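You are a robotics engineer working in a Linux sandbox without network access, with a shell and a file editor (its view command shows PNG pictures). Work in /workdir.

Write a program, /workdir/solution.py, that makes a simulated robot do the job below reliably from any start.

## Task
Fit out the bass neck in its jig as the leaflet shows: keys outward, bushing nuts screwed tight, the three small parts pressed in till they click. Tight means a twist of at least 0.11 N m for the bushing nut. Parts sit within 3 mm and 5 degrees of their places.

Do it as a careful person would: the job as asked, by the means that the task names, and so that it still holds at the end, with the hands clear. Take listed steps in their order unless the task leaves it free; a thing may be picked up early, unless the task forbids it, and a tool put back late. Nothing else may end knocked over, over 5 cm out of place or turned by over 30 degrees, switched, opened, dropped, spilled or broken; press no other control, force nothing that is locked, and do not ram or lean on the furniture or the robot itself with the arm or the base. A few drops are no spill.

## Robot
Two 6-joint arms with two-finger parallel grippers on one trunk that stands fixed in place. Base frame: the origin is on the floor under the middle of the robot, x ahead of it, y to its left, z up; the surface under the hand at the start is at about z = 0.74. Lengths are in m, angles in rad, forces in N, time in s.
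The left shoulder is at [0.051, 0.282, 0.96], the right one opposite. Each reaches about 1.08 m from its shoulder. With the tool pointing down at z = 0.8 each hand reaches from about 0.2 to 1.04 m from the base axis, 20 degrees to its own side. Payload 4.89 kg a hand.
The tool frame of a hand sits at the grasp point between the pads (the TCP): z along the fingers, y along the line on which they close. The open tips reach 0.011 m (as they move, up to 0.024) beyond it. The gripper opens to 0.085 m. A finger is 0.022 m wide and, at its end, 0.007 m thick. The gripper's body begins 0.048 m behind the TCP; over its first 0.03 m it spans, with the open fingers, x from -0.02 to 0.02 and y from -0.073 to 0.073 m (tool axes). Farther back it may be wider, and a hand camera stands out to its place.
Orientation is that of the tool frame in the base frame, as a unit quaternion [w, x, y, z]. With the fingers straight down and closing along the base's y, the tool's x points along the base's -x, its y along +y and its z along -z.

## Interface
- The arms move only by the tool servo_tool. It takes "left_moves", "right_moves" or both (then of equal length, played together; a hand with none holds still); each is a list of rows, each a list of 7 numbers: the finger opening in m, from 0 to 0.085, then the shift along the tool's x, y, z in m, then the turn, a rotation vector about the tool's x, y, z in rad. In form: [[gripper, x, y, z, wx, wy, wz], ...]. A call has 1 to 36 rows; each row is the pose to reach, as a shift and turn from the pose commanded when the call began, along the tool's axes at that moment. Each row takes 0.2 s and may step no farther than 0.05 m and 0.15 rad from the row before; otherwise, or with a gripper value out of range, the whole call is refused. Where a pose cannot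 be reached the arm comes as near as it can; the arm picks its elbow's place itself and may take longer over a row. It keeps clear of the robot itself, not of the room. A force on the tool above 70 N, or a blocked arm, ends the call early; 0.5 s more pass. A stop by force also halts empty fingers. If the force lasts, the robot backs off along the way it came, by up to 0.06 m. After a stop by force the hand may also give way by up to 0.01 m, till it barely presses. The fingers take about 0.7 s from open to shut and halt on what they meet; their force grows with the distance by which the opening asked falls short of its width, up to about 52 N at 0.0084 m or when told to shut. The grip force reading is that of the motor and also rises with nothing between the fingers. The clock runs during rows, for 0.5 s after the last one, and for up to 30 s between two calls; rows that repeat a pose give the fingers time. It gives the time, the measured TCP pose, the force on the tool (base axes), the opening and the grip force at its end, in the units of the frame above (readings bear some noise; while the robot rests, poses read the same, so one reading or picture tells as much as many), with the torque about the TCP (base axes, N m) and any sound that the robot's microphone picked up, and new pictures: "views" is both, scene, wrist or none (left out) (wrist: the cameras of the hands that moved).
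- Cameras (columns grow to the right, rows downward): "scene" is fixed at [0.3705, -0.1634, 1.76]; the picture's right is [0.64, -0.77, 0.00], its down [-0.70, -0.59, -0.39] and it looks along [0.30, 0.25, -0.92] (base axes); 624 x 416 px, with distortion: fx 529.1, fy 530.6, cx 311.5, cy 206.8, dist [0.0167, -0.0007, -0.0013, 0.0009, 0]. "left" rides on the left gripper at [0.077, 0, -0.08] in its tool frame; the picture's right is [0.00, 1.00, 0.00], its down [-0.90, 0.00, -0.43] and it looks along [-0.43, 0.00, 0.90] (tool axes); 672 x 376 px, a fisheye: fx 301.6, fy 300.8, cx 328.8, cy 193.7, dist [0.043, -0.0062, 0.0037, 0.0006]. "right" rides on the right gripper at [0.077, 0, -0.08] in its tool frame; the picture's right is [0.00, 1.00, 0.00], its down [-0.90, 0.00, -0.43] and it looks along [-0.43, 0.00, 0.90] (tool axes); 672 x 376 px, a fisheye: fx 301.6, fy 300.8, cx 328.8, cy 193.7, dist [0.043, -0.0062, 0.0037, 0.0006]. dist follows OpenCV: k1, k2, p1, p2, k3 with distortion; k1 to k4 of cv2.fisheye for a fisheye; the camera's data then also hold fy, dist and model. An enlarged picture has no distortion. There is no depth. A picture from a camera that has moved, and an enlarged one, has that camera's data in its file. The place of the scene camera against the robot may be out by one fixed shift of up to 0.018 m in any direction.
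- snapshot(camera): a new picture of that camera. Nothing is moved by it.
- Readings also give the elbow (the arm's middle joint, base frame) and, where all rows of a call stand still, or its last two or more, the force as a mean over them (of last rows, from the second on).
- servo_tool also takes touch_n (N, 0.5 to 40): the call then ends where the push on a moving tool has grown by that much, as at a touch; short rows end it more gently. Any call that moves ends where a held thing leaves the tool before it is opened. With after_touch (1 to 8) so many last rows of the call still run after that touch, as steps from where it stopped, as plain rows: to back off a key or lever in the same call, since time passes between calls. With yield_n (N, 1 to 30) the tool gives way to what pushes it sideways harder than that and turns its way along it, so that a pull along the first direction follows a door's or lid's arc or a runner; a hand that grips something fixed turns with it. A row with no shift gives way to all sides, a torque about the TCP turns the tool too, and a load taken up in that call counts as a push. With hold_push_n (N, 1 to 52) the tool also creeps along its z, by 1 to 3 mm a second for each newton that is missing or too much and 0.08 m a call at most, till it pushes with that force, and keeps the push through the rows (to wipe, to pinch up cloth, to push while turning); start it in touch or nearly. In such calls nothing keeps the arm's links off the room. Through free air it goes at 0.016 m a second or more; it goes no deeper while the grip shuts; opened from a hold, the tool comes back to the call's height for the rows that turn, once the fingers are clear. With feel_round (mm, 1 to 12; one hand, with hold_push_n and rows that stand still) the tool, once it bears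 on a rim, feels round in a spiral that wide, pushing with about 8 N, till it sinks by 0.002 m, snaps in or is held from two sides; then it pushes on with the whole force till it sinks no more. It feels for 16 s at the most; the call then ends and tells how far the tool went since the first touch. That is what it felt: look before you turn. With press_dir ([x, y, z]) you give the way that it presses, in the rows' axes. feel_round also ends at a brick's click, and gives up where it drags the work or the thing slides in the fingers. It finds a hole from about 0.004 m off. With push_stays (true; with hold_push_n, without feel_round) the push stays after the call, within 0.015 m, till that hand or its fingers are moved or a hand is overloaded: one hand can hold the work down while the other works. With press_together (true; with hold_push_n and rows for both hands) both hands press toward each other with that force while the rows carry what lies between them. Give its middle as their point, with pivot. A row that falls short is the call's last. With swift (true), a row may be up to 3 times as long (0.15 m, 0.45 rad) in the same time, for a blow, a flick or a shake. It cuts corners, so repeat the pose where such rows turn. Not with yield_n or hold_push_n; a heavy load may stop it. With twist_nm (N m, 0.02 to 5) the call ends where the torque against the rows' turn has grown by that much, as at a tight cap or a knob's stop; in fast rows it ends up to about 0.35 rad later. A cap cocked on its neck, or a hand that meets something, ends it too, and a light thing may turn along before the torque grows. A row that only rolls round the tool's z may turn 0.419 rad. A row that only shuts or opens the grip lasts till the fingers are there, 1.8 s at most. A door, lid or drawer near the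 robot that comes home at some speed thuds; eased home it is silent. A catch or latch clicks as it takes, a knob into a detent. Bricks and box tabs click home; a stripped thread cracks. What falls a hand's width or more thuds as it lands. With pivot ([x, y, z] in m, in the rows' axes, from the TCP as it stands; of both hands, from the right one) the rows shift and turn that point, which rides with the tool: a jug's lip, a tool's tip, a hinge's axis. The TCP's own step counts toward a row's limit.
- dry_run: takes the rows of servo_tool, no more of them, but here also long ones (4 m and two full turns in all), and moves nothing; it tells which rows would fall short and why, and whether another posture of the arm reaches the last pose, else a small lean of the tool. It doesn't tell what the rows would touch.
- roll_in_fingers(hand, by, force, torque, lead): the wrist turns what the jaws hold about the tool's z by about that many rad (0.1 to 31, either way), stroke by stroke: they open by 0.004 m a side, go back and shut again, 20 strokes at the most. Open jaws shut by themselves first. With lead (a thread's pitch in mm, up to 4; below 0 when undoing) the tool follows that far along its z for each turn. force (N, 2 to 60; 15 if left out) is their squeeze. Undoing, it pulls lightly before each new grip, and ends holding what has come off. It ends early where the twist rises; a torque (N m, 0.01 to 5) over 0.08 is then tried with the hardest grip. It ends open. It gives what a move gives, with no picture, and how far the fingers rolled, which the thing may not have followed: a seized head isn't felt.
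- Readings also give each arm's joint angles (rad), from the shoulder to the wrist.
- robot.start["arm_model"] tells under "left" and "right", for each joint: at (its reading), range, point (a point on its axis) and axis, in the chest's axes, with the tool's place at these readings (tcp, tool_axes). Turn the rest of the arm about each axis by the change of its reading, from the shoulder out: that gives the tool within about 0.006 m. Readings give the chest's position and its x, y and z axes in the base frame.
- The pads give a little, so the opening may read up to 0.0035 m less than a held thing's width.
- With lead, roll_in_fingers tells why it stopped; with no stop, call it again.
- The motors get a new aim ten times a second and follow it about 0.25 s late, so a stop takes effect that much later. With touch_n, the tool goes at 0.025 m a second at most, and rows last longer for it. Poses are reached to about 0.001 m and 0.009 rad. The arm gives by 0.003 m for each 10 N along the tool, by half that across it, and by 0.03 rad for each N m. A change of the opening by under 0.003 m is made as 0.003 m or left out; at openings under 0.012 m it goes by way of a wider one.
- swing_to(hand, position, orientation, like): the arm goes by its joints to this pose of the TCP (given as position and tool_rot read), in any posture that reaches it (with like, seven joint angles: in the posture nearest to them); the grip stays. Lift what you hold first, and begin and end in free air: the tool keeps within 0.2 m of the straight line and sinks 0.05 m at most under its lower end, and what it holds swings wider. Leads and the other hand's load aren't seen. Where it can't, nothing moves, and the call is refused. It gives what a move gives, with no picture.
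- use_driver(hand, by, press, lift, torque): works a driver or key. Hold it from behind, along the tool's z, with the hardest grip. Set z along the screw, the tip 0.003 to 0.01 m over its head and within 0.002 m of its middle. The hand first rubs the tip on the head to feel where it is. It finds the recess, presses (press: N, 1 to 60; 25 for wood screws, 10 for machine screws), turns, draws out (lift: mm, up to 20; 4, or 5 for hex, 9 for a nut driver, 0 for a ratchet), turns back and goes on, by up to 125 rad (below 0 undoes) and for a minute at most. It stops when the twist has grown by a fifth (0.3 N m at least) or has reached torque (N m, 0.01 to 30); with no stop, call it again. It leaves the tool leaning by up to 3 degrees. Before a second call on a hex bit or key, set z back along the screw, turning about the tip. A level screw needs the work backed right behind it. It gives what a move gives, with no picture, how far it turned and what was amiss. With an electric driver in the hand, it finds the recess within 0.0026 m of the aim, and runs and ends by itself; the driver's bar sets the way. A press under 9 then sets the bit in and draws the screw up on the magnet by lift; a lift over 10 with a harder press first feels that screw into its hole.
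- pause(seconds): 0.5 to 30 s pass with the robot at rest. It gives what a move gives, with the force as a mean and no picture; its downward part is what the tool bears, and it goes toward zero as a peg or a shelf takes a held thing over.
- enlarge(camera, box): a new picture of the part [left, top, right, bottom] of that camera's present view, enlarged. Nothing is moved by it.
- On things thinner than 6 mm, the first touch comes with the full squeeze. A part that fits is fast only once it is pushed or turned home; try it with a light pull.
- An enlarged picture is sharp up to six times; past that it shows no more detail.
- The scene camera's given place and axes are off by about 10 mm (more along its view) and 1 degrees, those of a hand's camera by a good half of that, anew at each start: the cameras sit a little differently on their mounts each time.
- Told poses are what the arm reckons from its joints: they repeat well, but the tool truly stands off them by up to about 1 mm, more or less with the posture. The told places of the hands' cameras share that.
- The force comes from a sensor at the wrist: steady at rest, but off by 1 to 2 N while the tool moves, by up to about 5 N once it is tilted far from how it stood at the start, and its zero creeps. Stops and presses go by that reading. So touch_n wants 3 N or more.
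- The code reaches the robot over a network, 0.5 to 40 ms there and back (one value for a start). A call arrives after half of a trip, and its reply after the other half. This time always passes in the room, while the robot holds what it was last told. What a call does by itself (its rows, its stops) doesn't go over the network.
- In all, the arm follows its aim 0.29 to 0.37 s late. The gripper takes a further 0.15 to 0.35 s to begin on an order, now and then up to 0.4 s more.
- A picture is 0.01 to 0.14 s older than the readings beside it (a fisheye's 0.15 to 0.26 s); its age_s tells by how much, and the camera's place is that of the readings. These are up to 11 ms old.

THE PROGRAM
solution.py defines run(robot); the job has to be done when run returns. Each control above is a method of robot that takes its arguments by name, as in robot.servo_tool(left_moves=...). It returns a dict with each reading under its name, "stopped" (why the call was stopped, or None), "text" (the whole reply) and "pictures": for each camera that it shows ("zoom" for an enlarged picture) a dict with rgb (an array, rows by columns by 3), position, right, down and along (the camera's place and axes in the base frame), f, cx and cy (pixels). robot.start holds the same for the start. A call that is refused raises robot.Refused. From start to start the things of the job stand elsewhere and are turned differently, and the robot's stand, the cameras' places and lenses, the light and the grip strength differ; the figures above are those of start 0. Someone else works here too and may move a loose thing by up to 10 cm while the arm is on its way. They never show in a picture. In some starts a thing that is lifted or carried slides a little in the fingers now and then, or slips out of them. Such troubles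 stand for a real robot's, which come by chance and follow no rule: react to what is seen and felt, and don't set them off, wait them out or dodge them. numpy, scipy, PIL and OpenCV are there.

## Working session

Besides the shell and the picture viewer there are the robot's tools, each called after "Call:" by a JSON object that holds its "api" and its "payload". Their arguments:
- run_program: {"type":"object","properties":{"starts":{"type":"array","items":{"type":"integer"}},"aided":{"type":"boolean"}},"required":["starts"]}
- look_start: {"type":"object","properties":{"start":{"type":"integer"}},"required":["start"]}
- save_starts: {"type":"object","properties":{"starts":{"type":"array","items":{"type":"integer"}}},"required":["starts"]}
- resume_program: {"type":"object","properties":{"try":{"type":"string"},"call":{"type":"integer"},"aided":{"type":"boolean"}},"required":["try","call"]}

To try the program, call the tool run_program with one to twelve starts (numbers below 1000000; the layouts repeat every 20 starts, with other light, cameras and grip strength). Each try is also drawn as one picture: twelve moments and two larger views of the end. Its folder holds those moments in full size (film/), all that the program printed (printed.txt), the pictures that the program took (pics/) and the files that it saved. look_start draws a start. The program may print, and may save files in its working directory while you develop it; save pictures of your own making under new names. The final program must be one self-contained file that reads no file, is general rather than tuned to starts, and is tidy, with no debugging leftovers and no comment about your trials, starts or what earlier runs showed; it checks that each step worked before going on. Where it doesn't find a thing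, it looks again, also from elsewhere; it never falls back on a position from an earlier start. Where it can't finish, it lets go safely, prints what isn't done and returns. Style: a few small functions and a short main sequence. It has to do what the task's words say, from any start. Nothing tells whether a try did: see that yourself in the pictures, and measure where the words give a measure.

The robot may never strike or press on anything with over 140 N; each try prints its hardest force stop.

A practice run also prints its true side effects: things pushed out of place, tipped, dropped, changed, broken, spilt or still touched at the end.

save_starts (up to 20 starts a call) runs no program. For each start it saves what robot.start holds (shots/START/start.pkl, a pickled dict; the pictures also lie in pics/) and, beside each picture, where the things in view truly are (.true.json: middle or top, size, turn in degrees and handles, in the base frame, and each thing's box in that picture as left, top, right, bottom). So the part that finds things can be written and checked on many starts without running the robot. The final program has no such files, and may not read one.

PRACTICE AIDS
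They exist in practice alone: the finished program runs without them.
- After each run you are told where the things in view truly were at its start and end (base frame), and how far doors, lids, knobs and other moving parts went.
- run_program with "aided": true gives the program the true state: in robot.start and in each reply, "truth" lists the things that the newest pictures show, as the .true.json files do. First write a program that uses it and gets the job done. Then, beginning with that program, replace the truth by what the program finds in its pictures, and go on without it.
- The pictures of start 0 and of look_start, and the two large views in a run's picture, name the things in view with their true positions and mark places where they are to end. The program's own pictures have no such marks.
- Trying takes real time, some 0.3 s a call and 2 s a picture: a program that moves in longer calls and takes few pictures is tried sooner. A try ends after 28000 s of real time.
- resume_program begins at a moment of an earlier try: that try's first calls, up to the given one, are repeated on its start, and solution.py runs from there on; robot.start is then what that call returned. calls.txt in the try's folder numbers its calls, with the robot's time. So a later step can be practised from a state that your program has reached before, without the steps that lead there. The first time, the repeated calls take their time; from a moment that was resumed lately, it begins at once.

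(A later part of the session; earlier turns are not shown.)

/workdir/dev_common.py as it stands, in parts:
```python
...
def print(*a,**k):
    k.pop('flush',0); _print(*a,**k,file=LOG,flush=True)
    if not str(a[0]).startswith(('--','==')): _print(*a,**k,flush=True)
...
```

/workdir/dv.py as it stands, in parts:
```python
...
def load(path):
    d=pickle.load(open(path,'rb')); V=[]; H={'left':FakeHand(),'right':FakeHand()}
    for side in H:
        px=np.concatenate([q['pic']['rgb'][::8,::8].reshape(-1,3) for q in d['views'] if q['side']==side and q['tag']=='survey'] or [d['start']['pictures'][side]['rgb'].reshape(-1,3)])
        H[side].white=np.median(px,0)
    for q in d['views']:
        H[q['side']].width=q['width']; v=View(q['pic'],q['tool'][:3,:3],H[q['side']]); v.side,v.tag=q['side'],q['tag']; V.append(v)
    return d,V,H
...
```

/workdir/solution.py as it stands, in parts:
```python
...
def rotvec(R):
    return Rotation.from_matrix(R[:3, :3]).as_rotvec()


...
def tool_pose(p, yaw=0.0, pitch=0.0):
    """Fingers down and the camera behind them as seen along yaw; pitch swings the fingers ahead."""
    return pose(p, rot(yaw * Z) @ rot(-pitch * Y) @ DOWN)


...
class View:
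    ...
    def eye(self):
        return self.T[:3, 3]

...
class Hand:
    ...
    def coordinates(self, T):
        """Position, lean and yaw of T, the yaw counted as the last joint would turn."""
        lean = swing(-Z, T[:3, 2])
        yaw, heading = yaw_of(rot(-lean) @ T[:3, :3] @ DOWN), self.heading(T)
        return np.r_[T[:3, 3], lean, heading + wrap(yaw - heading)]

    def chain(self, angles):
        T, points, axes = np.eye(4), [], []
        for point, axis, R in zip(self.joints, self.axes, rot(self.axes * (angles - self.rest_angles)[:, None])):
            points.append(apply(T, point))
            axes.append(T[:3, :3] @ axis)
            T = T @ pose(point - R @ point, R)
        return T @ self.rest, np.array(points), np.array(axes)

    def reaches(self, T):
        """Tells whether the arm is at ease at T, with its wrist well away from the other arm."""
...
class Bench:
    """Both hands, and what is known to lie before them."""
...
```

View /workdir/tmp/ends.png

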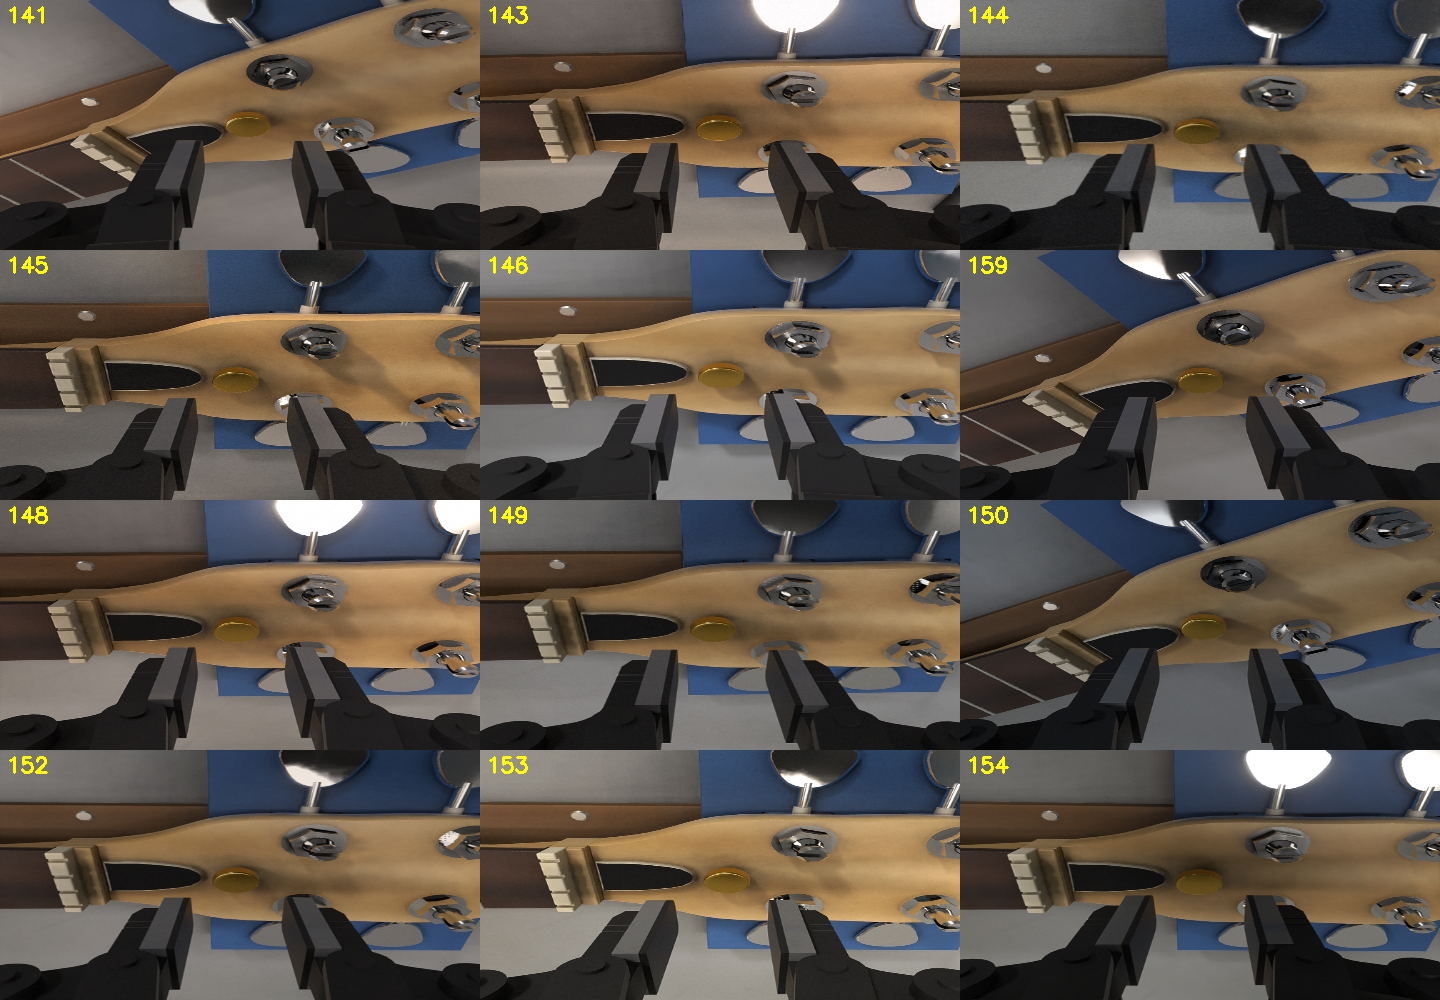

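Call:
{"api": "run_program", "payload": {"starts": [156,157,160,162,167,171,175,178]}}

```text
start 156: the program ran to its end; ended at 2188 s after 921 calls; force stops 0; side effects: none; picture: runs/045_start156/film.png
truly, at the start (base frame, m): bass neck middle [0.697, -0.155, 0.752], turned -92.0 degrees; machine head middle [0.393, 0.133, 0.766], turned 93.0 degrees; machine head middle [0.403, -0.001, 0.766], turned -158.0 degrees; machine head middle [0.375, -0.24, 0.766], turned 93.0 degrees; machine head middle [0.317, -0.047, 0.766], turned 61.0 degrees; bushing nut middle [0.645, 0.28, 0.748], turned -3.0 degrees; bushing nut middle [0.635, 0.414, 0.748], turned 121.0 degrees; bushing nut middle [0.413, 0.198, 0.748], turned 174.0 degrees; bushing nut middle [0.472, 0.067, 0.748], turned 23.0 degrees; string nut middle [0.71, 0.197, 0.743], turned -74.0 degrees; truss rod cover middle [0.444, 0.371, 0.744], turned -121.0 degrees; string retainer middle [0.369, 0.381, 0.749], turned 138.0 degrees; parts board middle [0.658, 0.345, 0.749], turned -90.0 degrees; bass neck leaflet middle [0.878, -0.043, 0.879], turned -85.0 degrees
truly, at the end (base frame, m): bass neck middle [0.563, 0.012, 0.785], turned -90.0 degrees; machine head middle [0.61, 0.227, 0.784], turned -93.0 degrees; machine head middle [0.514, 0.229, 0.784], turned 88.0 degrees; machine head middle [0.514, 0.177, 0.785], turned 88.0 degrees; machine head middle [0.61, 0.175, 0.785], turned -93.0 degrees; bushing nut middle [0.587, 0.228, 0.789], turned -103.0 degrees; bushing nut middle [0.537, 0.176, 0.789], turned 17.0 degrees; bushing nut middle [0.537, 0.228, 0.789], turned -164.0 degrees; bushing nut middle [0.587, 0.176, 0.789], turned 15.0 degrees; string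 nut middle [0.563, 0.093, 0.796], turned -90.0 degrees; truss rod cover middle [0.562, 0.122, 0.786], turned -89.0 degrees; string retainer middle [0.562, 0.15, 0.789], turned 101.0 degrees; sticker roll middle [0.405, -0.64, 0.814], turned -90.0 degrees; clothes brush middle [0.315, -0.625, 0.818], turned -82.0 degrees; folded orange t-shirt middle [0.357, -0.627, 0.792], turned -90.0 degrees; folded orange t-shirt middle [0.37, -0.628, 0.771], turned -89.0 degrees
The neck is fitted out.

start 157: the program ran to its end; ended at 1024 s after 409 calls; force stops 0; side effects: none; picture: runs/045_start157/film.png
truly, at the start (base frame, m): bass neck middle [0.796, -0.231, 0.752], turned -91.0 degrees; machine head middle [0.864, 0.132, 0.766], turned -108.0 degrees; machine head middle [0.492, -0.132, 0.766], turned 77.0 degrees; machine head middle [0.569, -0.32, 0.766], turned -142.0 degrees; machine head middle [0.665, -0.37, 0.766], turned 119.0 degrees; bushing nut middle [0.526, 0.0, 0.748], turned 33.0 degrees; bushing nut middle [0.657, 0.305, 0.76], turned -111.0 degrees; bushing nut middle [0.656, -0.076, 0.76], turned 111.0 degrees; bushing nut middle [0.526, 0.243, 0.748], turned -166.0 degrees; string nut middle [0.711, -0.044, 0.743], turned -90.0 degrees; truss rod cover middle [0.44, 0.091, 0.744], turned 57.0 degrees; string retainer middle [0.496, -0.057, 0.749], turned 90.0 degrees; parts board middle [0.69, 0.275, 0.749], turned -87.0 degrees; sticker roll middle [0.505, -0.74, 0.814], turned -90.0 degrees; orange t-shirt middle [0.728, -0.676, 0.776], its own corners (two of the hem, then the upper outer ends) [[0.649, -0.68, 0.745], [0.721, -0.672, 0.745], [0.777, -0.774, 0.745], [0.673, -0.599, 0.745]], the middle of its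 top edge [0.812, -0.699, 0.749], 21% lying open; clothes brush middle [0.415, -0.725, 0.818], turned -82.0 degrees
truly, at the end (base frame, m): bass neck middle [0.796, -0.231, 0.752], turned -91.0 degrees; machine head middle [0.952, 0.114, 0.767], turned -108.0 degrees; machine head middle [0.492, -0.132, 0.766], turned 77.0 degrees; machine head middle [0.569, -0.32, 0.766], turned -142.0 degrees; machine head middle [0.665, -0.37, 0.766], turned 119.0 degrees; bushing nut middle [0.526, 0.0, 0.748], turned 33.0 degrees; bushing nut middle [0.657, 0.305, 0.76], turned -111.0 degrees; bushing nut middle [0.656, -0.076, 0.76], turned 111.0 degrees; bushing nut middle [0.526, 0.243, 0.748], turned -166.0 degrees; string nut middle [0.711, -0.044, 0.743], turned -90.0 degrees; truss rod cover middle [0.44, 0.091, 0.744], turned 57.0 degrees; string retainer middle [0.496, -0.057, 0.749], turned 90.0 degrees; clothes brush middle [0.415, -0.725, 0.818], turned -82.0 degrees; sticker roll middle [0.505, -0.74, 0.814], turned -90.0 degrees; folded orange t-shirt middle [0.457, -0.727, 0.792], turned -90.0 degrees; folded orange t-shirt middle [0.47, -0.728, 0.771], turned -89.0 degrees
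Trouble: the machine head is not where it was
Trouble: the machine head cannot be gripped
Trouble: the machine head cannot be gripped
Trouble: the machine head cannot be gripped
Trouble: the machine head cannot be gripped
Trouble: the machine head cannot be gripped
Trouble: the machine head cannot be gripped
Trouble: the machine head cannot be gripped
Trouble: the machine head cannot be gripped
Trouble: the machine head cannot be gripped
Not done: machine head, machine head, machine head, machine head, bass neck, bushing nut, bushing nut, bushing nut, bushing nut, string nut, truss rod cover, string retainer

start 160: the program ran to its end; ended at 2359 s after 1055 calls; force stops 0; side effects: none; picture: runs/045_start160/film.png
truly, at the start (base frame, m): bass neck middle [0.852, -0.143, 0.752], turned -92.0 degrees; machine head middle [0.557, 0.3, 0.766], turned 11.0 degrees; machine head middle [0.527, 0.037, 0.766], turned 172.0 degrees; machine head middle [0.733, -0.308, 0.766], turned 85.0 degrees; machine head middle [0.612, -0.299, 0.766], turned 46.0 degrees; bushing nut middle [0.58, 0.039, 0.748], turned -167.0 degrees; bushing nut middle [0.645, 0.37, 0.748], turned -40.0 degrees; bushing nut middle [0.844, 0.142, 0.748], turned -134.0 degrees; bushing nut middle [0.571, -0.04, 0.748], turned -160.0 degrees; string nut middle [0.861, 0.208, 0.743], turned -142.0 degrees; truss rod cover middle [0.498, 0.157, 0.744], turned -152.0 degrees; string retainer middle [0.617, 0.079, 0.749], turned -111.0 degrees; parts board middle [0.755, 0.321, 0.749], turned -90.0 degrees; orange t-shirt middle [0.778, -0.626, 0.776], its own corners (two of the hem, then the upper outer ends) [[0.699, -0.631, 0.745], [0.771, -0.622, 0.745], [0.827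, -0.724, 0.745], [0.723, -0.549, 0.745]], the middle of its top edge [0.862, -0.649, 0.749], 21% lying open
truly, at the end (base frame, m): bass neck middle [0.713, -0.038, 0.785], turned -90.0 degrees; machine head middle [0.76, 0.177, 0.784], turned -91.0 degrees; machine head middle [0.664, 0.179, 0.784], turned 88.0 degrees; machine head middle [0.76, 0.125, 0.785], turned -92.0 degrees; machine head middle [0.664, 0.127, 0.785], turned 88.0 degrees; bushing nut middle [0.687, 0.178, 0.789], turned -164.0 degrees; bushing nut middle [0.687, 0.126, 0.789], turned -46.0 degrees; bushing nut middle [0.737, 0.178, 0.789], turned -164.0 degrees; bushing nut middle [0.737, 0.126, 0.789], turned -165.0 degrees; string nut middle [0.713, 0.043, 0.796], turned -90.0 degrees; truss rod cover middle [0.713, 0.071, 0.786], turned -90.0 degrees; string retainer middle [0.713, 0.1, 0.789], turned -179.0 degrees; clothes brush middle [0.465, -0.675, 0.818], turned -82.0 degrees; folded orange t-shirt middle [0.507, -0.677, 0.792], turned -90.0 degrees; sticker roll middle [0.555, -0.69, 0.814], turned -90.0 degrees; folded orange t-shirt middle [0.52, -0.678, 0.771], turned -89.0 degrees
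Trouble: the machine head is not where it was
The neck is fitted out.

start 162: the program ran to its end; ended at 2423 s after 1002 calls; force stops 0; side effects: none; picture: runs/045_start162/film.png
truly, at the start (base frame, m): bass neck middle [0.768, -0.184, 0.752], turned -89.0 degrees; machine head middle [0.396, -0.08, 0.766], turned 56.0 degrees; machine head middle [0.492, -0.073, 0.766], turned -47.0 degrees; machine head middle [0.378, -0.184, 0.766], turned -121.0 degrees; machine head middle [0.489, -0.256, 0.766], turned 11.0 degrees; bushing nut middle [0.712, 0.218, 0.748], turned -48.0 degrees; bushing nut middle [0.669, 0.223, 0.76], turned 5.0 degrees; bushing nut middle [0.487, 0.323, 0.748], turned -175.0 degrees; bushing nut middle [0.505, 0.065, 0.748], turned 83.0 degrees; string nut middle [0.602, -0.136, 0.755], turned 53.0 degrees; truss rod cover middle [0.373, 0.124, 0.744], turned -149.0 degrees; string retainer middle [0.76, 0.196, 0.749], turned 113.0 degrees; parts board middle [0.588, 0.265, 0.749], turned -86.0 degrees; orange t-shirt middle [0.678, -0.676, 0.776], its own corners (two of the hem, then the upper outer ends) [[0.599, -0.681, 0.745], [0.671, -0.672, 0.745], [0.727, -0.774, 0.745], [0.623, -0.599, 0.745]], the middle of its top edge [0.762, -0.699, 0.749], 21% lying open; sticker roll middle [0.455, -0.74, 0.814], turned -90.0 degrees; white tub middle [0.675, -0.685, 0.775], turned -90.0 degrees
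truly, at the end (base frame, m): bass neck middle [0.613, -0.088, 0.785], turned -90.0 degrees; machine head middle [0.564, 0.129, 0.784], turned 88.0 degrees; machine head middle [0.66, 0.127, 0.784], turned -91.0 degrees; machine head middle [0.564, 0.077, 0.785], turned 88.0 degrees; machine head middle [0.66, 0.075, 0.785], turned -92.0 degrees; bushing nut middle [0.637, 0.076, 0.789], turned -75.0 degrees; bushing nut middle [0.637, 0.128, 0.789], turned 15.0 degrees; bushing nut middle [0.587, 0.076, 0.789], turned 43.0 degrees; bushing nut middle [0.587, 0.128, 0.789], turned 47.0 degrees; string nut middle [0.613, -0.007, 0.796], turned -90.0 degrees; truss rod cover middle [0.613, 0.021, 0.786], turned -90.0 degrees; string retainer middle [0.613, 0.05, 0.789], turned 105.0 degrees; clothes brush middle [0.365, -0.725, 0.818], turned -82.0 degrees; sticker roll middle [0.455, -0.74, 0.814], turned -90.0 degrees; folded orange t-shirt middle [0.407, -0.727, 0.792], turned -90.0 degrees; folded orange t-shirt middle [0.42, -0.728, 0.771], turned -89.0 degrees
Trouble: the bushing nut is not where it was
The neck is fitted out.

start 167: the program ran to its end; ended at 2226 s after 933 calls; force stops 0; side effects: none; picture: runs/045_start167/film.png
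truly, at the start (base frame, m): bass neck middle [0.727, -0.157, 0.752], turned -90.0 degrees; machine head middle [0.375, 0.108, 0.766], turned -171.0 degrees; machine head middle [0.346, 0.198, 0.766], turned -72.0 degrees; machine head middle [0.395, -0.147, 0.766], turned 36.0 degrees; machine head middle [0.502, -0.133, 0.766], turned -10.0 degrees; bushing nut middle [0.469, 0.419, 0.748], turned -26.0 degrees; bushing nut middle [0.435, 0.154, 0.748], turned 115.0 degrees; bushing nut middle [0.375, 0.311, 0.748], turned -154.0 degrees; bushing nut middle [0.636, 0.394, 0.76], turned 12.0 degrees; string nut middle [0.756, 0.194, 0.743], turned 50.0 degrees; truss rod cover middle [0.643, 0.023, 0.744], turned 177.0 degrees; string retainer middle [0.401, 0.358, 0.749], turned 103.0 degrees; parts board middle [0.557, 0.339, 0.749], turned -88.0 degrees; orange t-shirt middle [0.628, -0.576, 0.776], its own corners (two of the hem, then the upper outer ends) [[0.549, -0.58, 0.745], [0.621, -0.572, 0.745], [0.677, -0.674, 0.745], [0.573, -0.499, 0.745]], the middle of its top edge [0.712, -0.599, 0.749], 21% lying open; white tub middle [0.625, -0.585, 0.775], turned -90.0 degrees; bass neck leaflet middle [0.881, -0.005, 0.879], turned -91.0 degrees
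truly, at the end (base frame, m): bass neck middle [0.563, 0.012, 0.785], turned -90.0 degrees; machine head middle [0.514, 0.229, 0.784], turned 88.0 degrees; machine head middle [0.61, 0.227, 0.784], turned -93.0 degrees; machine head middle [0.514, 0.177, 0.785], turned 87.0 degrees; machine head middle [0.61, 0.175, 0.785], turned -93.0 degrees; bushing nut middle [0.537, 0.176, 0.789], turned -105.0 degrees; bushing nut middle [0.587, 0.228, 0.789], turned 135.0 degrees; bushing nut middle [0.537, 0.228, 0.789], turned -164.0 degrees; bushing nut middle [0.587, 0.176, 0.789], turned -46.0 degrees; string nut middle [0.563, 0.093, 0.796], turned 90.0 degrees; truss rod cover middle [0.563, 0.122, 0.786], turned -90.0 degrees; string retainer middle [0.563, 0.15, 0.789], turned 103.0 degrees; sticker roll middle [0.405, -0.64, 0.814], turned -90.0 degrees; clothes brush middle [0.315, -0.625, 0.818], turned -82.0 degrees; folded orange t-shirt middle [0.357, -0.627, 0.792], turned -90.0 degrees; folded orange t-shirt middle [0.37, -0.628, 0.771], turned -89.0 degrees
The neck is fitted out.

start 171: the program ran to its end; ended at 2236 s after 975 calls; force stops 0; side effects: none; picture: runs/045_start171/film.png
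truly, at the start (base frame, m): bass neck middle [0.703, -0.352, 0.752], turned -86.0 degrees; machine head middle [0.336, -0.145, 0.766], turned 65.0 degrees; machine head middle [0.41, -0.13, 0.766], turned 3.0 degrees; machine head middle [0.456, -0.245, 0.766], turned 104.0 degrees; machine head middle [0.407, -0.451, 0.766], turned -67.0 degrees; bushing nut middle [0.447, 0.217, 0.748], turned 74.0 degrees; bushing nut middle [0.49, 0.078, 0.748], turned 39.0 degrees; bushing nut middle [0.689, 0.106, 0.748], turned 12.0 degrees; bushing nut middle [0.61, 0.184, 0.76], turned 157.0 degrees; string nut middle [0.352, -0.05, 0.743], turned -33.0 degrees; truss rod cover middle [0.332, 0.104, 0.744], turned -70.0 degrees; string retainer middle [0.4, -0.044, 0.749], turned -14.0 degrees; parts board middle [0.565, 0.156, 0.749], turned -90.0 degrees; bass neck leaflet middle [0.89, -0.205, 0.879], turned -92.0 degrees
truly, at the end (base frame, m): bass neck middle [0.563, -0.188, 0.785], turned -90.0 degrees; machine head middle [0.514, 0.029, 0.784], turned 88.0 degrees; machine head middle [0.61, 0.027, 0.784], turned -92.0 degrees; machine head middle [0.61, -0.025, 0.785], turned -93.0 degrees; machine head middle [0.514, -0.023, 0.785], turned 87.0 degrees; bushing nut middle [0.537, -0.024, 0.789], turned 107.0 degrees; bushing nut middle [0.587, -0.024, 0.789], turned 46.0 degrees; bushing nut middle [0.587, 0.028, 0.789], turned -74.0 degrees; bushing nut middle [0.537, 0.028, 0.789], turned 109.0 degrees; string nut middle [0.563, -0.107, 0.796], turned -90.0 degrees; truss rod cover middle [0.563, -0.078, 0.786], turned -90.0 degrees; string retainer middle [0.563, -0.05, 0.789], turned -45.0 degrees; scrap tray middle [0.52, 0.705, 0.752], turned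 -90.0 degrees; sticker roll middle [0.405, -0.84, 0.814], turned -90.0 degrees; clothes brush middle [0.315, -0.825, 0.818], turned -82.0 degrees; folded orange t-shirt middle [0.357, -0.827, 0.792], turned -90.0 degrees
The neck is fitted out.

start 175: the program ran to its end; ended at 6940 s after 1718 calls; force stops 1, the hardest at 70 N; side effects: none; picture: runs/045_start175/film.png
truly, at the start (base frame, m): bass neck middle [0.76, -0.342, 0.752], turned -86.0 degrees; machine head middle [0.41, -0.209, 0.766], turned 93.0 degrees; machine head middle [0.54, -0.307, 0.766], turned -152.0 degrees; machine head middle [0.457, -0.435, 0.766], turned 70.0 degrees; machine head middle [0.441, -0.126, 0.766], turned -6.0 degrees; bushing nut middle [0.71, 0.11, 0.75], turned -176.0 degrees; bushing nut middle [0.428, -0.044, 0.748], turned -49.0 degrees; bushing nut middle [0.61, -0.151, 0.76], turned -172.0 degrees; bushing nut middle [0.623, 0.22, 0.748], turned 33.0 degrees; string nut middle [0.47, 0.046, 0.743], turned 87.0 degrees; truss rod cover middle [0.311, -0.138, 0.744], turned 13.0 degrees; string retainer middle [0.461, 0.085, 0.749], turned -132.0 degrees; parts board middle [0.595, 0.145, 0.749], turned -90.0 degrees
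truly, at the end (base frame, m): bass neck middle [0.613, -0.188, 0.785], turned -90.0 degrees; machine head middle [0.564, 0.029, 0.785], turned 87.0 degrees; machine head middle [0.66, -0.025, 0.785], turned -92.0 degrees; machine head middle [0.564, -0.023, 0.785], turned 87.0 degrees; machine head middle [0.66, 0.027, 0.784], turned -92.0 degrees; bushing nut middle [0.587, -0.024, 0.789], turned -5.0 degrees; bushing nut middle [0.587, 0.028, 0.789], turned -69.0 degrees; bushing nut middle [0.637, -0.024, 0.789], turned -134.0 degrees; bushing nut middle [0.637, 0.028, 0.789], turned -74.0 degrees; string nut middle [0.613, -0.106, 0.796], turned 90.0 degrees; truss rod cover middle [0.613, -0.078, 0.786], turned -90.0 degrees; string retainer middle [0.613, -0.05, 0.789], turned -104.0 degrees; clothes brush middle [0.365, -0.825, 0.818], turned -82.0 degrees; sticker roll middle [0.455, -0.84, 0.814], turned -90.0 degrees; folded orange t-shirt middle [0.407, -0.827, 0.792], turned -90.0 degrees; scrap tray middle [0.57, 0.705, 0.752], turned -90.0 degrees
Trouble: the bushing nut has slipped out
Trouble: the bushing nut has not come down tight
Trouble: the bushing nut has not come down tight
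Trouble: the bushing nut has not come down tight
Trouble: the bushing nut has not come down tight
Trouble: the bushing nut has not come down tight
Trouble: the bushing nut has not come down tight
Trouble: the bushing nut has not come down tight
Trouble: the bushing nut has not come down tight
Trouble: the bushing nut has not come down tight
Trouble: the string nut has slipped out
Trouble: the truss rod cover has slipped out
The neck is fitted out.

start 178: the program ran to its end; ended at 2624 s after 1158 calls; force stops 1, the hardest at 76 N; side effects: none; picture: runs/045_start178/film.png
truly, at the start (base frame, m): bass neck middle [0.652, -0.249, 0.752], turned 87.0 degrees; machine head middle [0.407, 0.027, 0.766], turned 170.0 degrees; machine head middle [0.417, -0.066, 0.766], turned -49.0 degrees; machine head middle [0.406, -0.432, 0.766], turned 101.0 degrees; machine head middle [0.313, -0.135, 0.766], turned -19.0 degrees; bushing nut middle [0.703, 0.211, 0.748], turned 98.0 degrees; bushing nut middle [0.677, 0.159, 0.748], turned 84.0 degrees; bushing nut middle [0.673, 0.273, 0.748], turned -89.0 degrees; bushing nut middle [0.425, 0.227, 0.748], turned -60.0 degrees; string nut middle [0.506, 0.002, 0.745], turned 172.0 degrees; truss rod cover middle [0.747, 0.092, 0.744], turned -79.0 degrees; string retainer middle [0.37, 0.261, 0.749], turned -122.0 degrees; parts board middle [0.545, 0.245, 0.749], turned -90.0 degrees; orange t-shirt middle [0.628, -0.676, 0.776], its own corners (two of the hem, then the upper outer ends) [[0.549, -0.68, 0.745], [0.621, -0.672, 0.745], [0.677, -0.774, 0.745], [0.573, -0.599, 0.745]], the middle of its top edge [0.712, -0.699, 0.749], 21% lying open; white tub middle [0.625, -0.685, 0.775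], turned -90.0 degrees; bass neck leaflet middle [0.878, -0.076, 0.879], turned -90.0 degrees
truly, at the end (base frame, m): bass neck middle [0.562, -0.088, 0.785], turned -90.0 degrees; machine head middle [0.61, 0.127, 0.784], turned -92.0 degrees; machine head middle [0.514, 0.129, 0.784], turned 88.0 degrees; machine head middle [0.514, 0.077, 0.785], turned 87.0 degrees; machine head middle [0.61, 0.075, 0.785], turned -93.0 degrees; bushing nut middle [0.537, 0.128, 0.789], turned 46.0 degrees; bushing nut middle [0.587, 0.128, 0.789], turned 47.0 degrees; bushing nut middle [0.587, 0.076, 0.789], turned 164.0 degrees; bushing nut middle [0.537, 0.076, 0.789], turned -74.0 degrees; string nut middle [0.562, -0.007, 0.796], turned -90.0 degrees; truss rod cover middle [0.562, 0.021, 0.786], turned -89.0 degrees; string retainer middle [0.562, 0.05, 0.789], turned -125.0 degrees; sticker roll middle [0.405, -0.74, 0.814], turned -90.0 degrees; clothes brush middle [0.315, -0.725, 0.818], turned -82.0 degrees; folded orange t-shirt middle [0.357, -0.727, 0.792], turned -90.0 degrees; folded orange t-shirt middle [0.37, -0.728, 0.771], turned -89.0 degrees
Trouble: the bushing nut is not in the hand
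Trouble: the string nut does not go in
The neck is fitted out.
```

```bash
cd /workdir && cat fp.py && nproc && ls runs/045_start157/pics | wc -l && grep -n roll runs/045_start175/calls.txt | awk '{printf "%s ", $0} END {print ""}' | cut -c1-3000; cat runs/045_start175/printed.txt | head -40
```

```text
"pictures of a final run: fp.py RUN list a b | show scale cols n n n"
import sys,glob,json,numpy as np,cv2
def meta(run):
    out={}
    for f in glob.glob(f'/workdir/runs/{run}/pics/*_zoom.json'):
        j=json.load(open(f)); n=int(f.split('/')[-1].split('_')[0]); out[n]=j
    return dict(sorted(out.items()))
def calls(run):
    return [(int(l.split()[0]),float(l.split()[1]) if l.split()[1][0].isdigit() else None) for l in open(f'/workdir/runs/{run}/calls.txt') if 'enlarge' in l]
def img(run,n): return cv2.imread(f'/workdir/runs/{run}/pics/{n:03d}_zoom.png')
if __name__=='__main__':
    run=sys.argv[1]; M=meta(run); C=dict(zip(M,calls(run)))
    if sys.argv[2]=='list':
        for n,j in M.items():
            if int(sys.argv[3])<=C[n][0]<=int(sys.argv[4]):
                h,w=img(run,n).shape[:2]; d=np.array(j['along'])+np.array(j['right'])*(w/2-j['cx'])/j['f']+np.array(j['down'])*(h/2-j['cy'])/j['f']
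                p=np.array(j['position']); q=p+d*(0.75-p[2])/d[2]
                print(n,'call',C[n],'eye',(p*1e3).round().astype(int),'at',(q[:2]*1e3).round().astype(int),'f',round(j['f']))
    else:
        s,cols=float(sys.argv[3]),int(sys.argv[4]); ims=[]
        for n in map(int,sys.argv[5:]):
            im=img(run,n); cv2.putText(im,str(n),(5,30),0,1,(0,255,255),2); ims.append(cv2.resize(im,None,fx=s,fy=s,interpolation=cv2.INTER_AREA))
        h=max(i.shape[0] for i in ims); w=max(i.shape[1] for i in ims); rows=-(-len(ims)//cols); A=np.zeros((h*rows,w*cols,3),np.uint8)
        for k,i in enumerate(ims): A[k//cols*h:k//cols*h+i.shape[0],k%cols*w:k%cols*w+i.shape[1]]=i
        cv2.imwrite('/workdir/tmp/a.png',A)
2
312
598:598 1249.0 s roll_in_fingers 608:608 1322.7 s roll_in_fingers 618:618 1367.6 s roll_in_fingers 683:683 1528.8 s roll_in_fingers 693:693 1580.0 s roll_in_fingers 696:696 1651.4 s roll_in_fingers 706:706 1732.2 s roll_in_fingers 708:708 1799.3 s roll_in_fingers 718:718 1880.7 s roll_in_fingers 740:740 1936.3 s roll_in_fingers 746:746 2021.2 s roll_in_fingers 754:754 2100.2 s roll_in_fingers 758:758 2186.6 s roll_in_fingers 766:766 2244.1 s roll_in_fingers 770:770 2319.4 s roll_in_fingers 788:788 2416.8 s roll_in_fingers 793:793 2486.2 s roll_in_fingers 803:803 2566.4 s roll_in_fingers 811:811 2650.2 s roll_in_fingers 818:818 2743.8 s roll_in_fingers 822:822 2803.9 s roll_in_fingers 836:836 2886.3 s roll_in_fingers 839:839 2949.8 s roll_in_fingers 843:843 3014.6 s roll_in_fingers 845:845 3084.0 s roll_in_fingers 851:851 3165.8 s roll_in_fingers 855:855 3229.5 s roll_in_fingers 869:869 3318.6 s roll_in_fingers 873:873 3398.2 s roll_in_fingers 883:883 3495.0 s roll_in_fingers 888:888 3548.8 s roll_in_fingers 898:898 3635.9 s roll_in_fingers 902:902 3710.1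 s roll_in_fingers 924:924 3811.3 s roll_in_fingers 934:934 3894.1 s roll_in_fingers 936:936 3956.6 s roll_in_fingers 941:941 4011.7 s roll_in_fingers 948:948 4069.3 s roll_in_fingers 951:951 4121.4 s roll_in_fingers 972:972 4200.6 s roll_in_fingers 974:974 4285.0 s roll_in_fingers 984:984 4359.5 s roll_in_fingers 986:986 4433.0 s roll_in_fingers 995:995 4516.8 s roll_in_fingers 1005:1005 4577.3 s roll_in_fingers 1031:1031 4662.2 s roll_in_fingers 1033:1033 4701.9 s roll_in_fingers 1043:1043 4783.7 s roll_in_fingers 1049:1049 4840.2 s roll_in_fingers 1051:1051 4886.5 s roll_in_fingers 1054:1054 4930.3 s roll_in_fingers 1076:1076 5025.7 s roll_in_fingers 1083:1083 5106.1 s roll_in_fingers 1085:1085 5178.4 s roll_in_fingers 1091:1091 5247.0 s roll_in_fingers 1093:1093 5325.0 s roll_in_fingers 1095:1095 5396.7 s roll_in_fingers 1109:1109 5459.3 s roll_in_fingers 1170:1170 5603.2 s roll_in_fingers 1180:1180 5676.3 s roll_in_fingers 1182:1182 5711.1 s roll_in_fingers 1261:1261 5924.8 s roll_in_fingers 1271:1271 5997.3 s roll_in_fingers 1275:1275 6034.9 s roll_in_fingers 
Trouble: the bushing nut has slipped out
Trouble: the bushing nut has not come down tight
Trouble: the bushing nut has not come down tight
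Trouble: the bushing nut has not come down tight
Trouble: the bushing nut has not come down tight
Trouble: the bushing nut has not come down tight
Trouble: the bushing nut has not come down tight
Trouble: the bushing nut has not come down tight
Trouble: the bushing nut has not come down tight
Trouble: the bushing nut has not come down tight
Trouble: the string nut has slipped out
Trouble: the truss rod cover has slipped out
The neck is fitted out.
```

View /workdir/runs/045_start157/film.png

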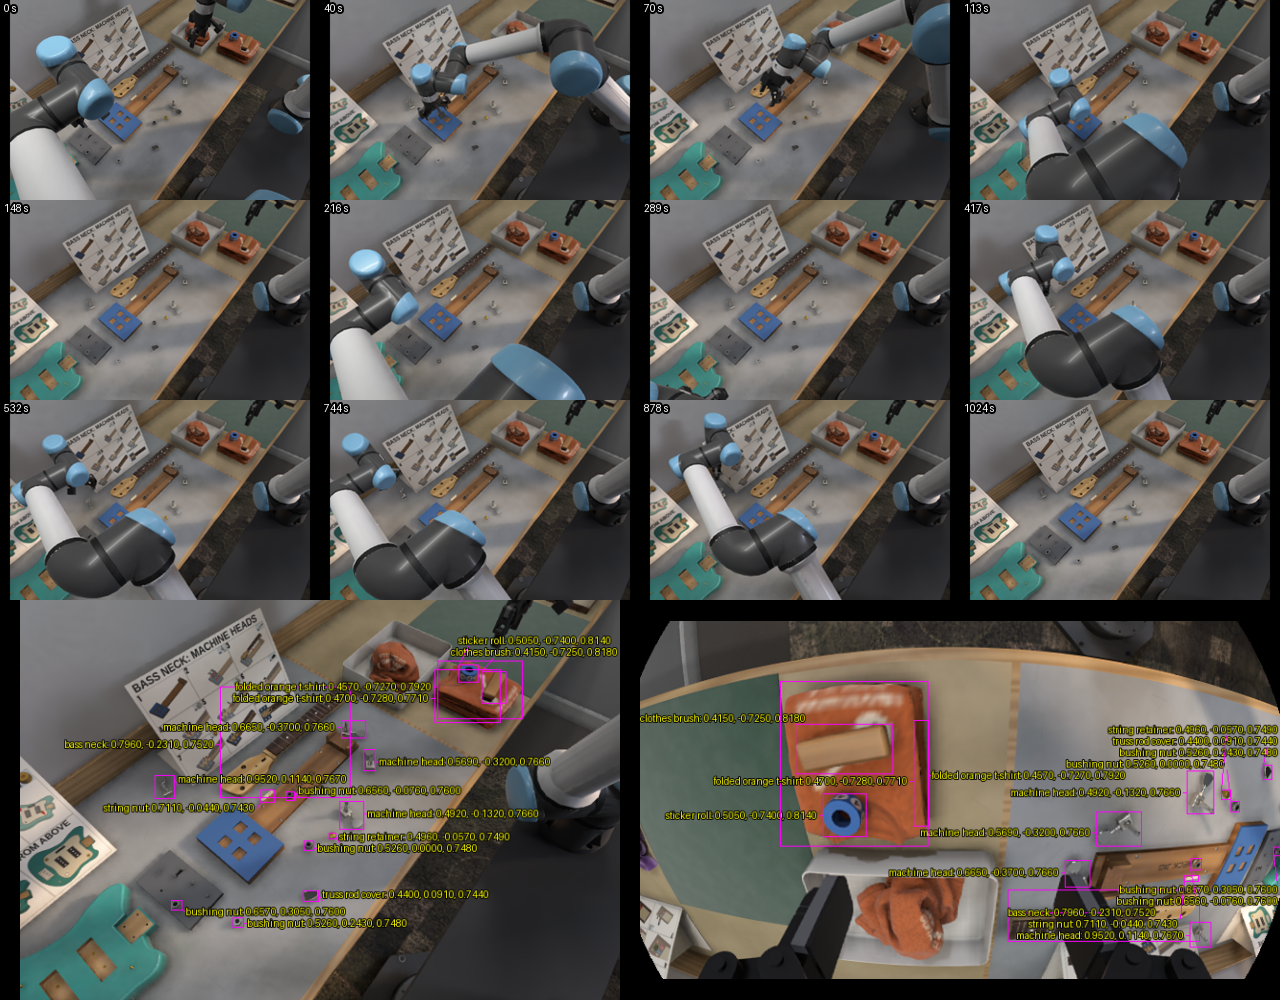

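```bash
cd /workdir && cat t41.py | head -40; python3 fp.py 045_start175 list 560 760; python3 fp.py 045_start175 list 1085 1115; ls shots | tr '\n' ' '
```

```text
from exd import *
cv2.setNumThreads(1)
KINDS={k.name:k for k in (JIG,BOARD,NECK,*PARTS)}
def bench_at(path):
    d=pickle.load(open(f'runs/{path}.pkl','rb')); b=Bench.__new__(Bench); b.hands=[]; b.ground=d['ground']; b.failed_at=[]; b.sought_at=[]; b.lost_at=d['lost_at']
    b.things=[Thing(KINDS[t[0]],t[1],t[2]) for t in d['things']]
    for q in d['hands']:
        h=Hand.__new__(Hand); h.__dict__.update(q); h.load=None; h.offset=q['offset'] if 'offset' in q else np.mean(q['offsets'],0); b.hands.append(h)
    return b
if __name__=='__main__':
  if sys.argv[1]=='a':
    b=bench_at('028_start69/state06')
    for idx in ((146,147),(182,183),(148,149),(150,151),(184,185)):
        V=recorded('028_start69',idx); t0=time.time(); m,t=identify(b,V,[HEAD],V[0].target,True); print(idx,f'{m:.2f}',t and (pp(t.T),mm(t.middle)),f'{time.time()-t0:.0f}s',flush=True)
        if m>.7: print('   holds',[(round(o[0],2),o[1].side,mm(o[3]),round(o[5],2)) for o in ranked(hold_options(b,t))[:3]])
    b=bench_at('028_start69/state02'); V=recorded('028_start69',(88,89)); m,t=identify(b,V,[HEAD],V[0].target,True); print('twin',f'{m:.2f}',t and pp(t.T))
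  else:
    for st,rng,P in (('028_start70/state02',range(85,89),(.562,-.145)),('028_start70/state02',range(89,117),(.562,-.145)),('028_start70/state02',range(117,145),(.562,-.145)),('028_start69/state02',range(84,88),(.484,.226)),('028_start69/state06',range(119,146),(.484,.226))):
        b=bench_at(st); V=recorded(st.split('/')[0],rng); middle=b.one(JIG).T[:3,3]+[-.03,-.14,.01]; half=np.array([.33,.53])
        if len(V)<9: middle=np.r_[b.lost_at[:2],middle[2]]; half=np.array([.18,.18])
        print(st,rng,mm(middle))
        for k,(near,apart) in enumerate(spots(b,V,middle,half)):
            if norm(near[:2]-P)<.045:
                t0=time.time(); m,t=identify(b,V,[HEAD],near); print('  ',k,mm(near[:2]-P),f'apart {apart:.2f} -> {m:.2f}',t and (pp(t.T),mm(t.middle)),f'{time.time()-t0:.0f}s',flush=True)
                if m>.7: print('     holds',[(round(o[0],2),o[1].side,mm(o[3]),round(o[5],2)) for o in ranked(hold_options(b,t))[:3]])
615 call (563, 1140.6) eye [570  70 930] at [706 -12] f 986
616 call (564, 1140.7) eye [570  70 930] at [731 -28] f 404
630 call (578, 1161.6) eye [573  67 934] at [666  11] f 1318
631 call (579, 1161.7) eye [573  67 934] at [664  12] f 600
676 call (621, 1373.0) eye [573  66 934] at [666  12] f 1319
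677 call (622, 1373.0) eye [573  66 934] at [664  13] f 596
680 call (625, 1378.9) eye [393 -88 940] at [431 -46] f 1019
683 call (628, 1385.3) eye [393   3 940] at [428 -44] f 1027
689 call (633, 1403.0) eye [370 -95 899] at [428 -42] f 1540
705 call (649, 1424.4) eye [521 -11 943] at [648  67] f 1160
706 call (650, 1424.5) eye [521 -11 943] at [664  77] f 486
710 call (654, 1428.6) eye [515  -8 928] at [649  73] f 1160
711 call (655, 1428.7) eye [515  -8 928] at [665  83] f 486
718 call (662, 1441.9) eye [520 -11 936] at [608  42] f 1478
719 call (663, 1441.9) eye [520 -11 936] at [605  41] f 691
781 call (722, 1890.2) eye [519 -10 936] at [609  42] f 1489
782 call (723, 1890.2) eye [519 -10 936] at [605  41] f 687
786 call (727, 1893.8) eye [519 -10 936] at [609  42] f 1489
787 call (728, 1893.8) eye [519 -10 936] at [606  40] f 694
1176 call (1099, 5406.3) eye [520 -12 936] at [608  43] f 1478
1177 call (1100, 5406.4) eye [520 -12 936] at [606  42] f 690
1181 call (1104, 5409.9) eye [520 -12 936] at [609  42] f 1478
1182 call (1105, 5410.0) eye [520 -12 936] at [606  41] f 687
1189 call (1112, 5462.4) eye [519 -11 937] at [609  42] f 1478
1190 call (1113, 5462.5) eye [519 -11 937] at [606  41] f 691
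1192 call (1115, 5465.6) eye [ 435 -195  938] at [ 470 -148] f 1134
0 1 10 11 12 13 14 15 16 17 18 19 2 3 4 5 6 7 8 9 900 901 902 903 904 905 906 907 908 909 910 911 912 913 914 915 916 917 918 919 
```

```bash
cd /workdir && cat > t70.py <<'E'
import pickle, numpy as np, types
from solution import *
st = pickle.load(open('shots/17/start.pkl','rb'))
print(st['arm_model']['left']['range'])
robot = types.SimpleNamespace(start=st)
b = Bench(robot)
h = b.hands[0]
def ik(self, T):
    heading = self.heading(T)
    q = np.array([-self.sign * heading, 0.4, 1.6, 2.0, 1.57, self.sign * (self.coordinates(T)[6] - heading)])
    for _ in range(40):
        F, points, axes = self.chain(q)
        error = np.r_[T[:3, 3] - F[:3, 3], rotvec(T @ inv(F))]
        if abs(error).max() < 1e-3: return q.round(2)
        J = np.c_[np.cross(axes, F[:3, 3] - points), axes].T
        step = J.T @ np.linalg.solve(J @ J.T + 1e-4 * np.eye(6), error)
        q += step / max(1, 2 * abs(step).max())
for x in (0.86, 0.9, 0.93, 0.96, 0.98, 1.0):
    for z in (0.79, 0.835, 0.88):
        T = tool_pose([x, 0.114, z])
        print(x, z, h.reaches(T), ik(h, T), b.hands[1].reaches(T))
E
python3 t70.py
```

```text
[[-2.96706, 2.96706], [-1.65806, 1.95477], [0.0, 0.0], [0.03491, 2.86234], [-1.15192, 4.76475], [-2.96706, 2.96706], [-3.05433, 3.05433]]
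0.86 0.79 True [0.21 1.08 0.82 1.9  1.57 0.21] False
0.86 0.835 True [0.21 1.04 0.79 1.82 1.57 0.21] False
0.86 0.88 True [0.21 1.01 0.73 1.74 1.57 0.21] False
0.9 0.79 True [0.2  1.22 0.54 1.76 1.57 0.2 ] False
0.9 0.835 True [0.2  1.19 0.49 1.68 1.57 0.2 ] False
0.9 0.88 True [0.2  1.17 0.4  1.58 1.57 0.2 ] False
0.93 0.79 False [0.19 1.42 0.14 1.55 1.57 0.19] False
0.93 0.835 False None False
0.93 0.88 False None False
0.96 0.79 False None False
0.96 0.835 False None False
0.96 0.88 False None False
0.98 0.79 False None False
0.98 0.835 False None False
0.98 0.88 False None False
1.0 0.79 False None False
1.0 0.835 False None False
1.0 0.88 False None False
```

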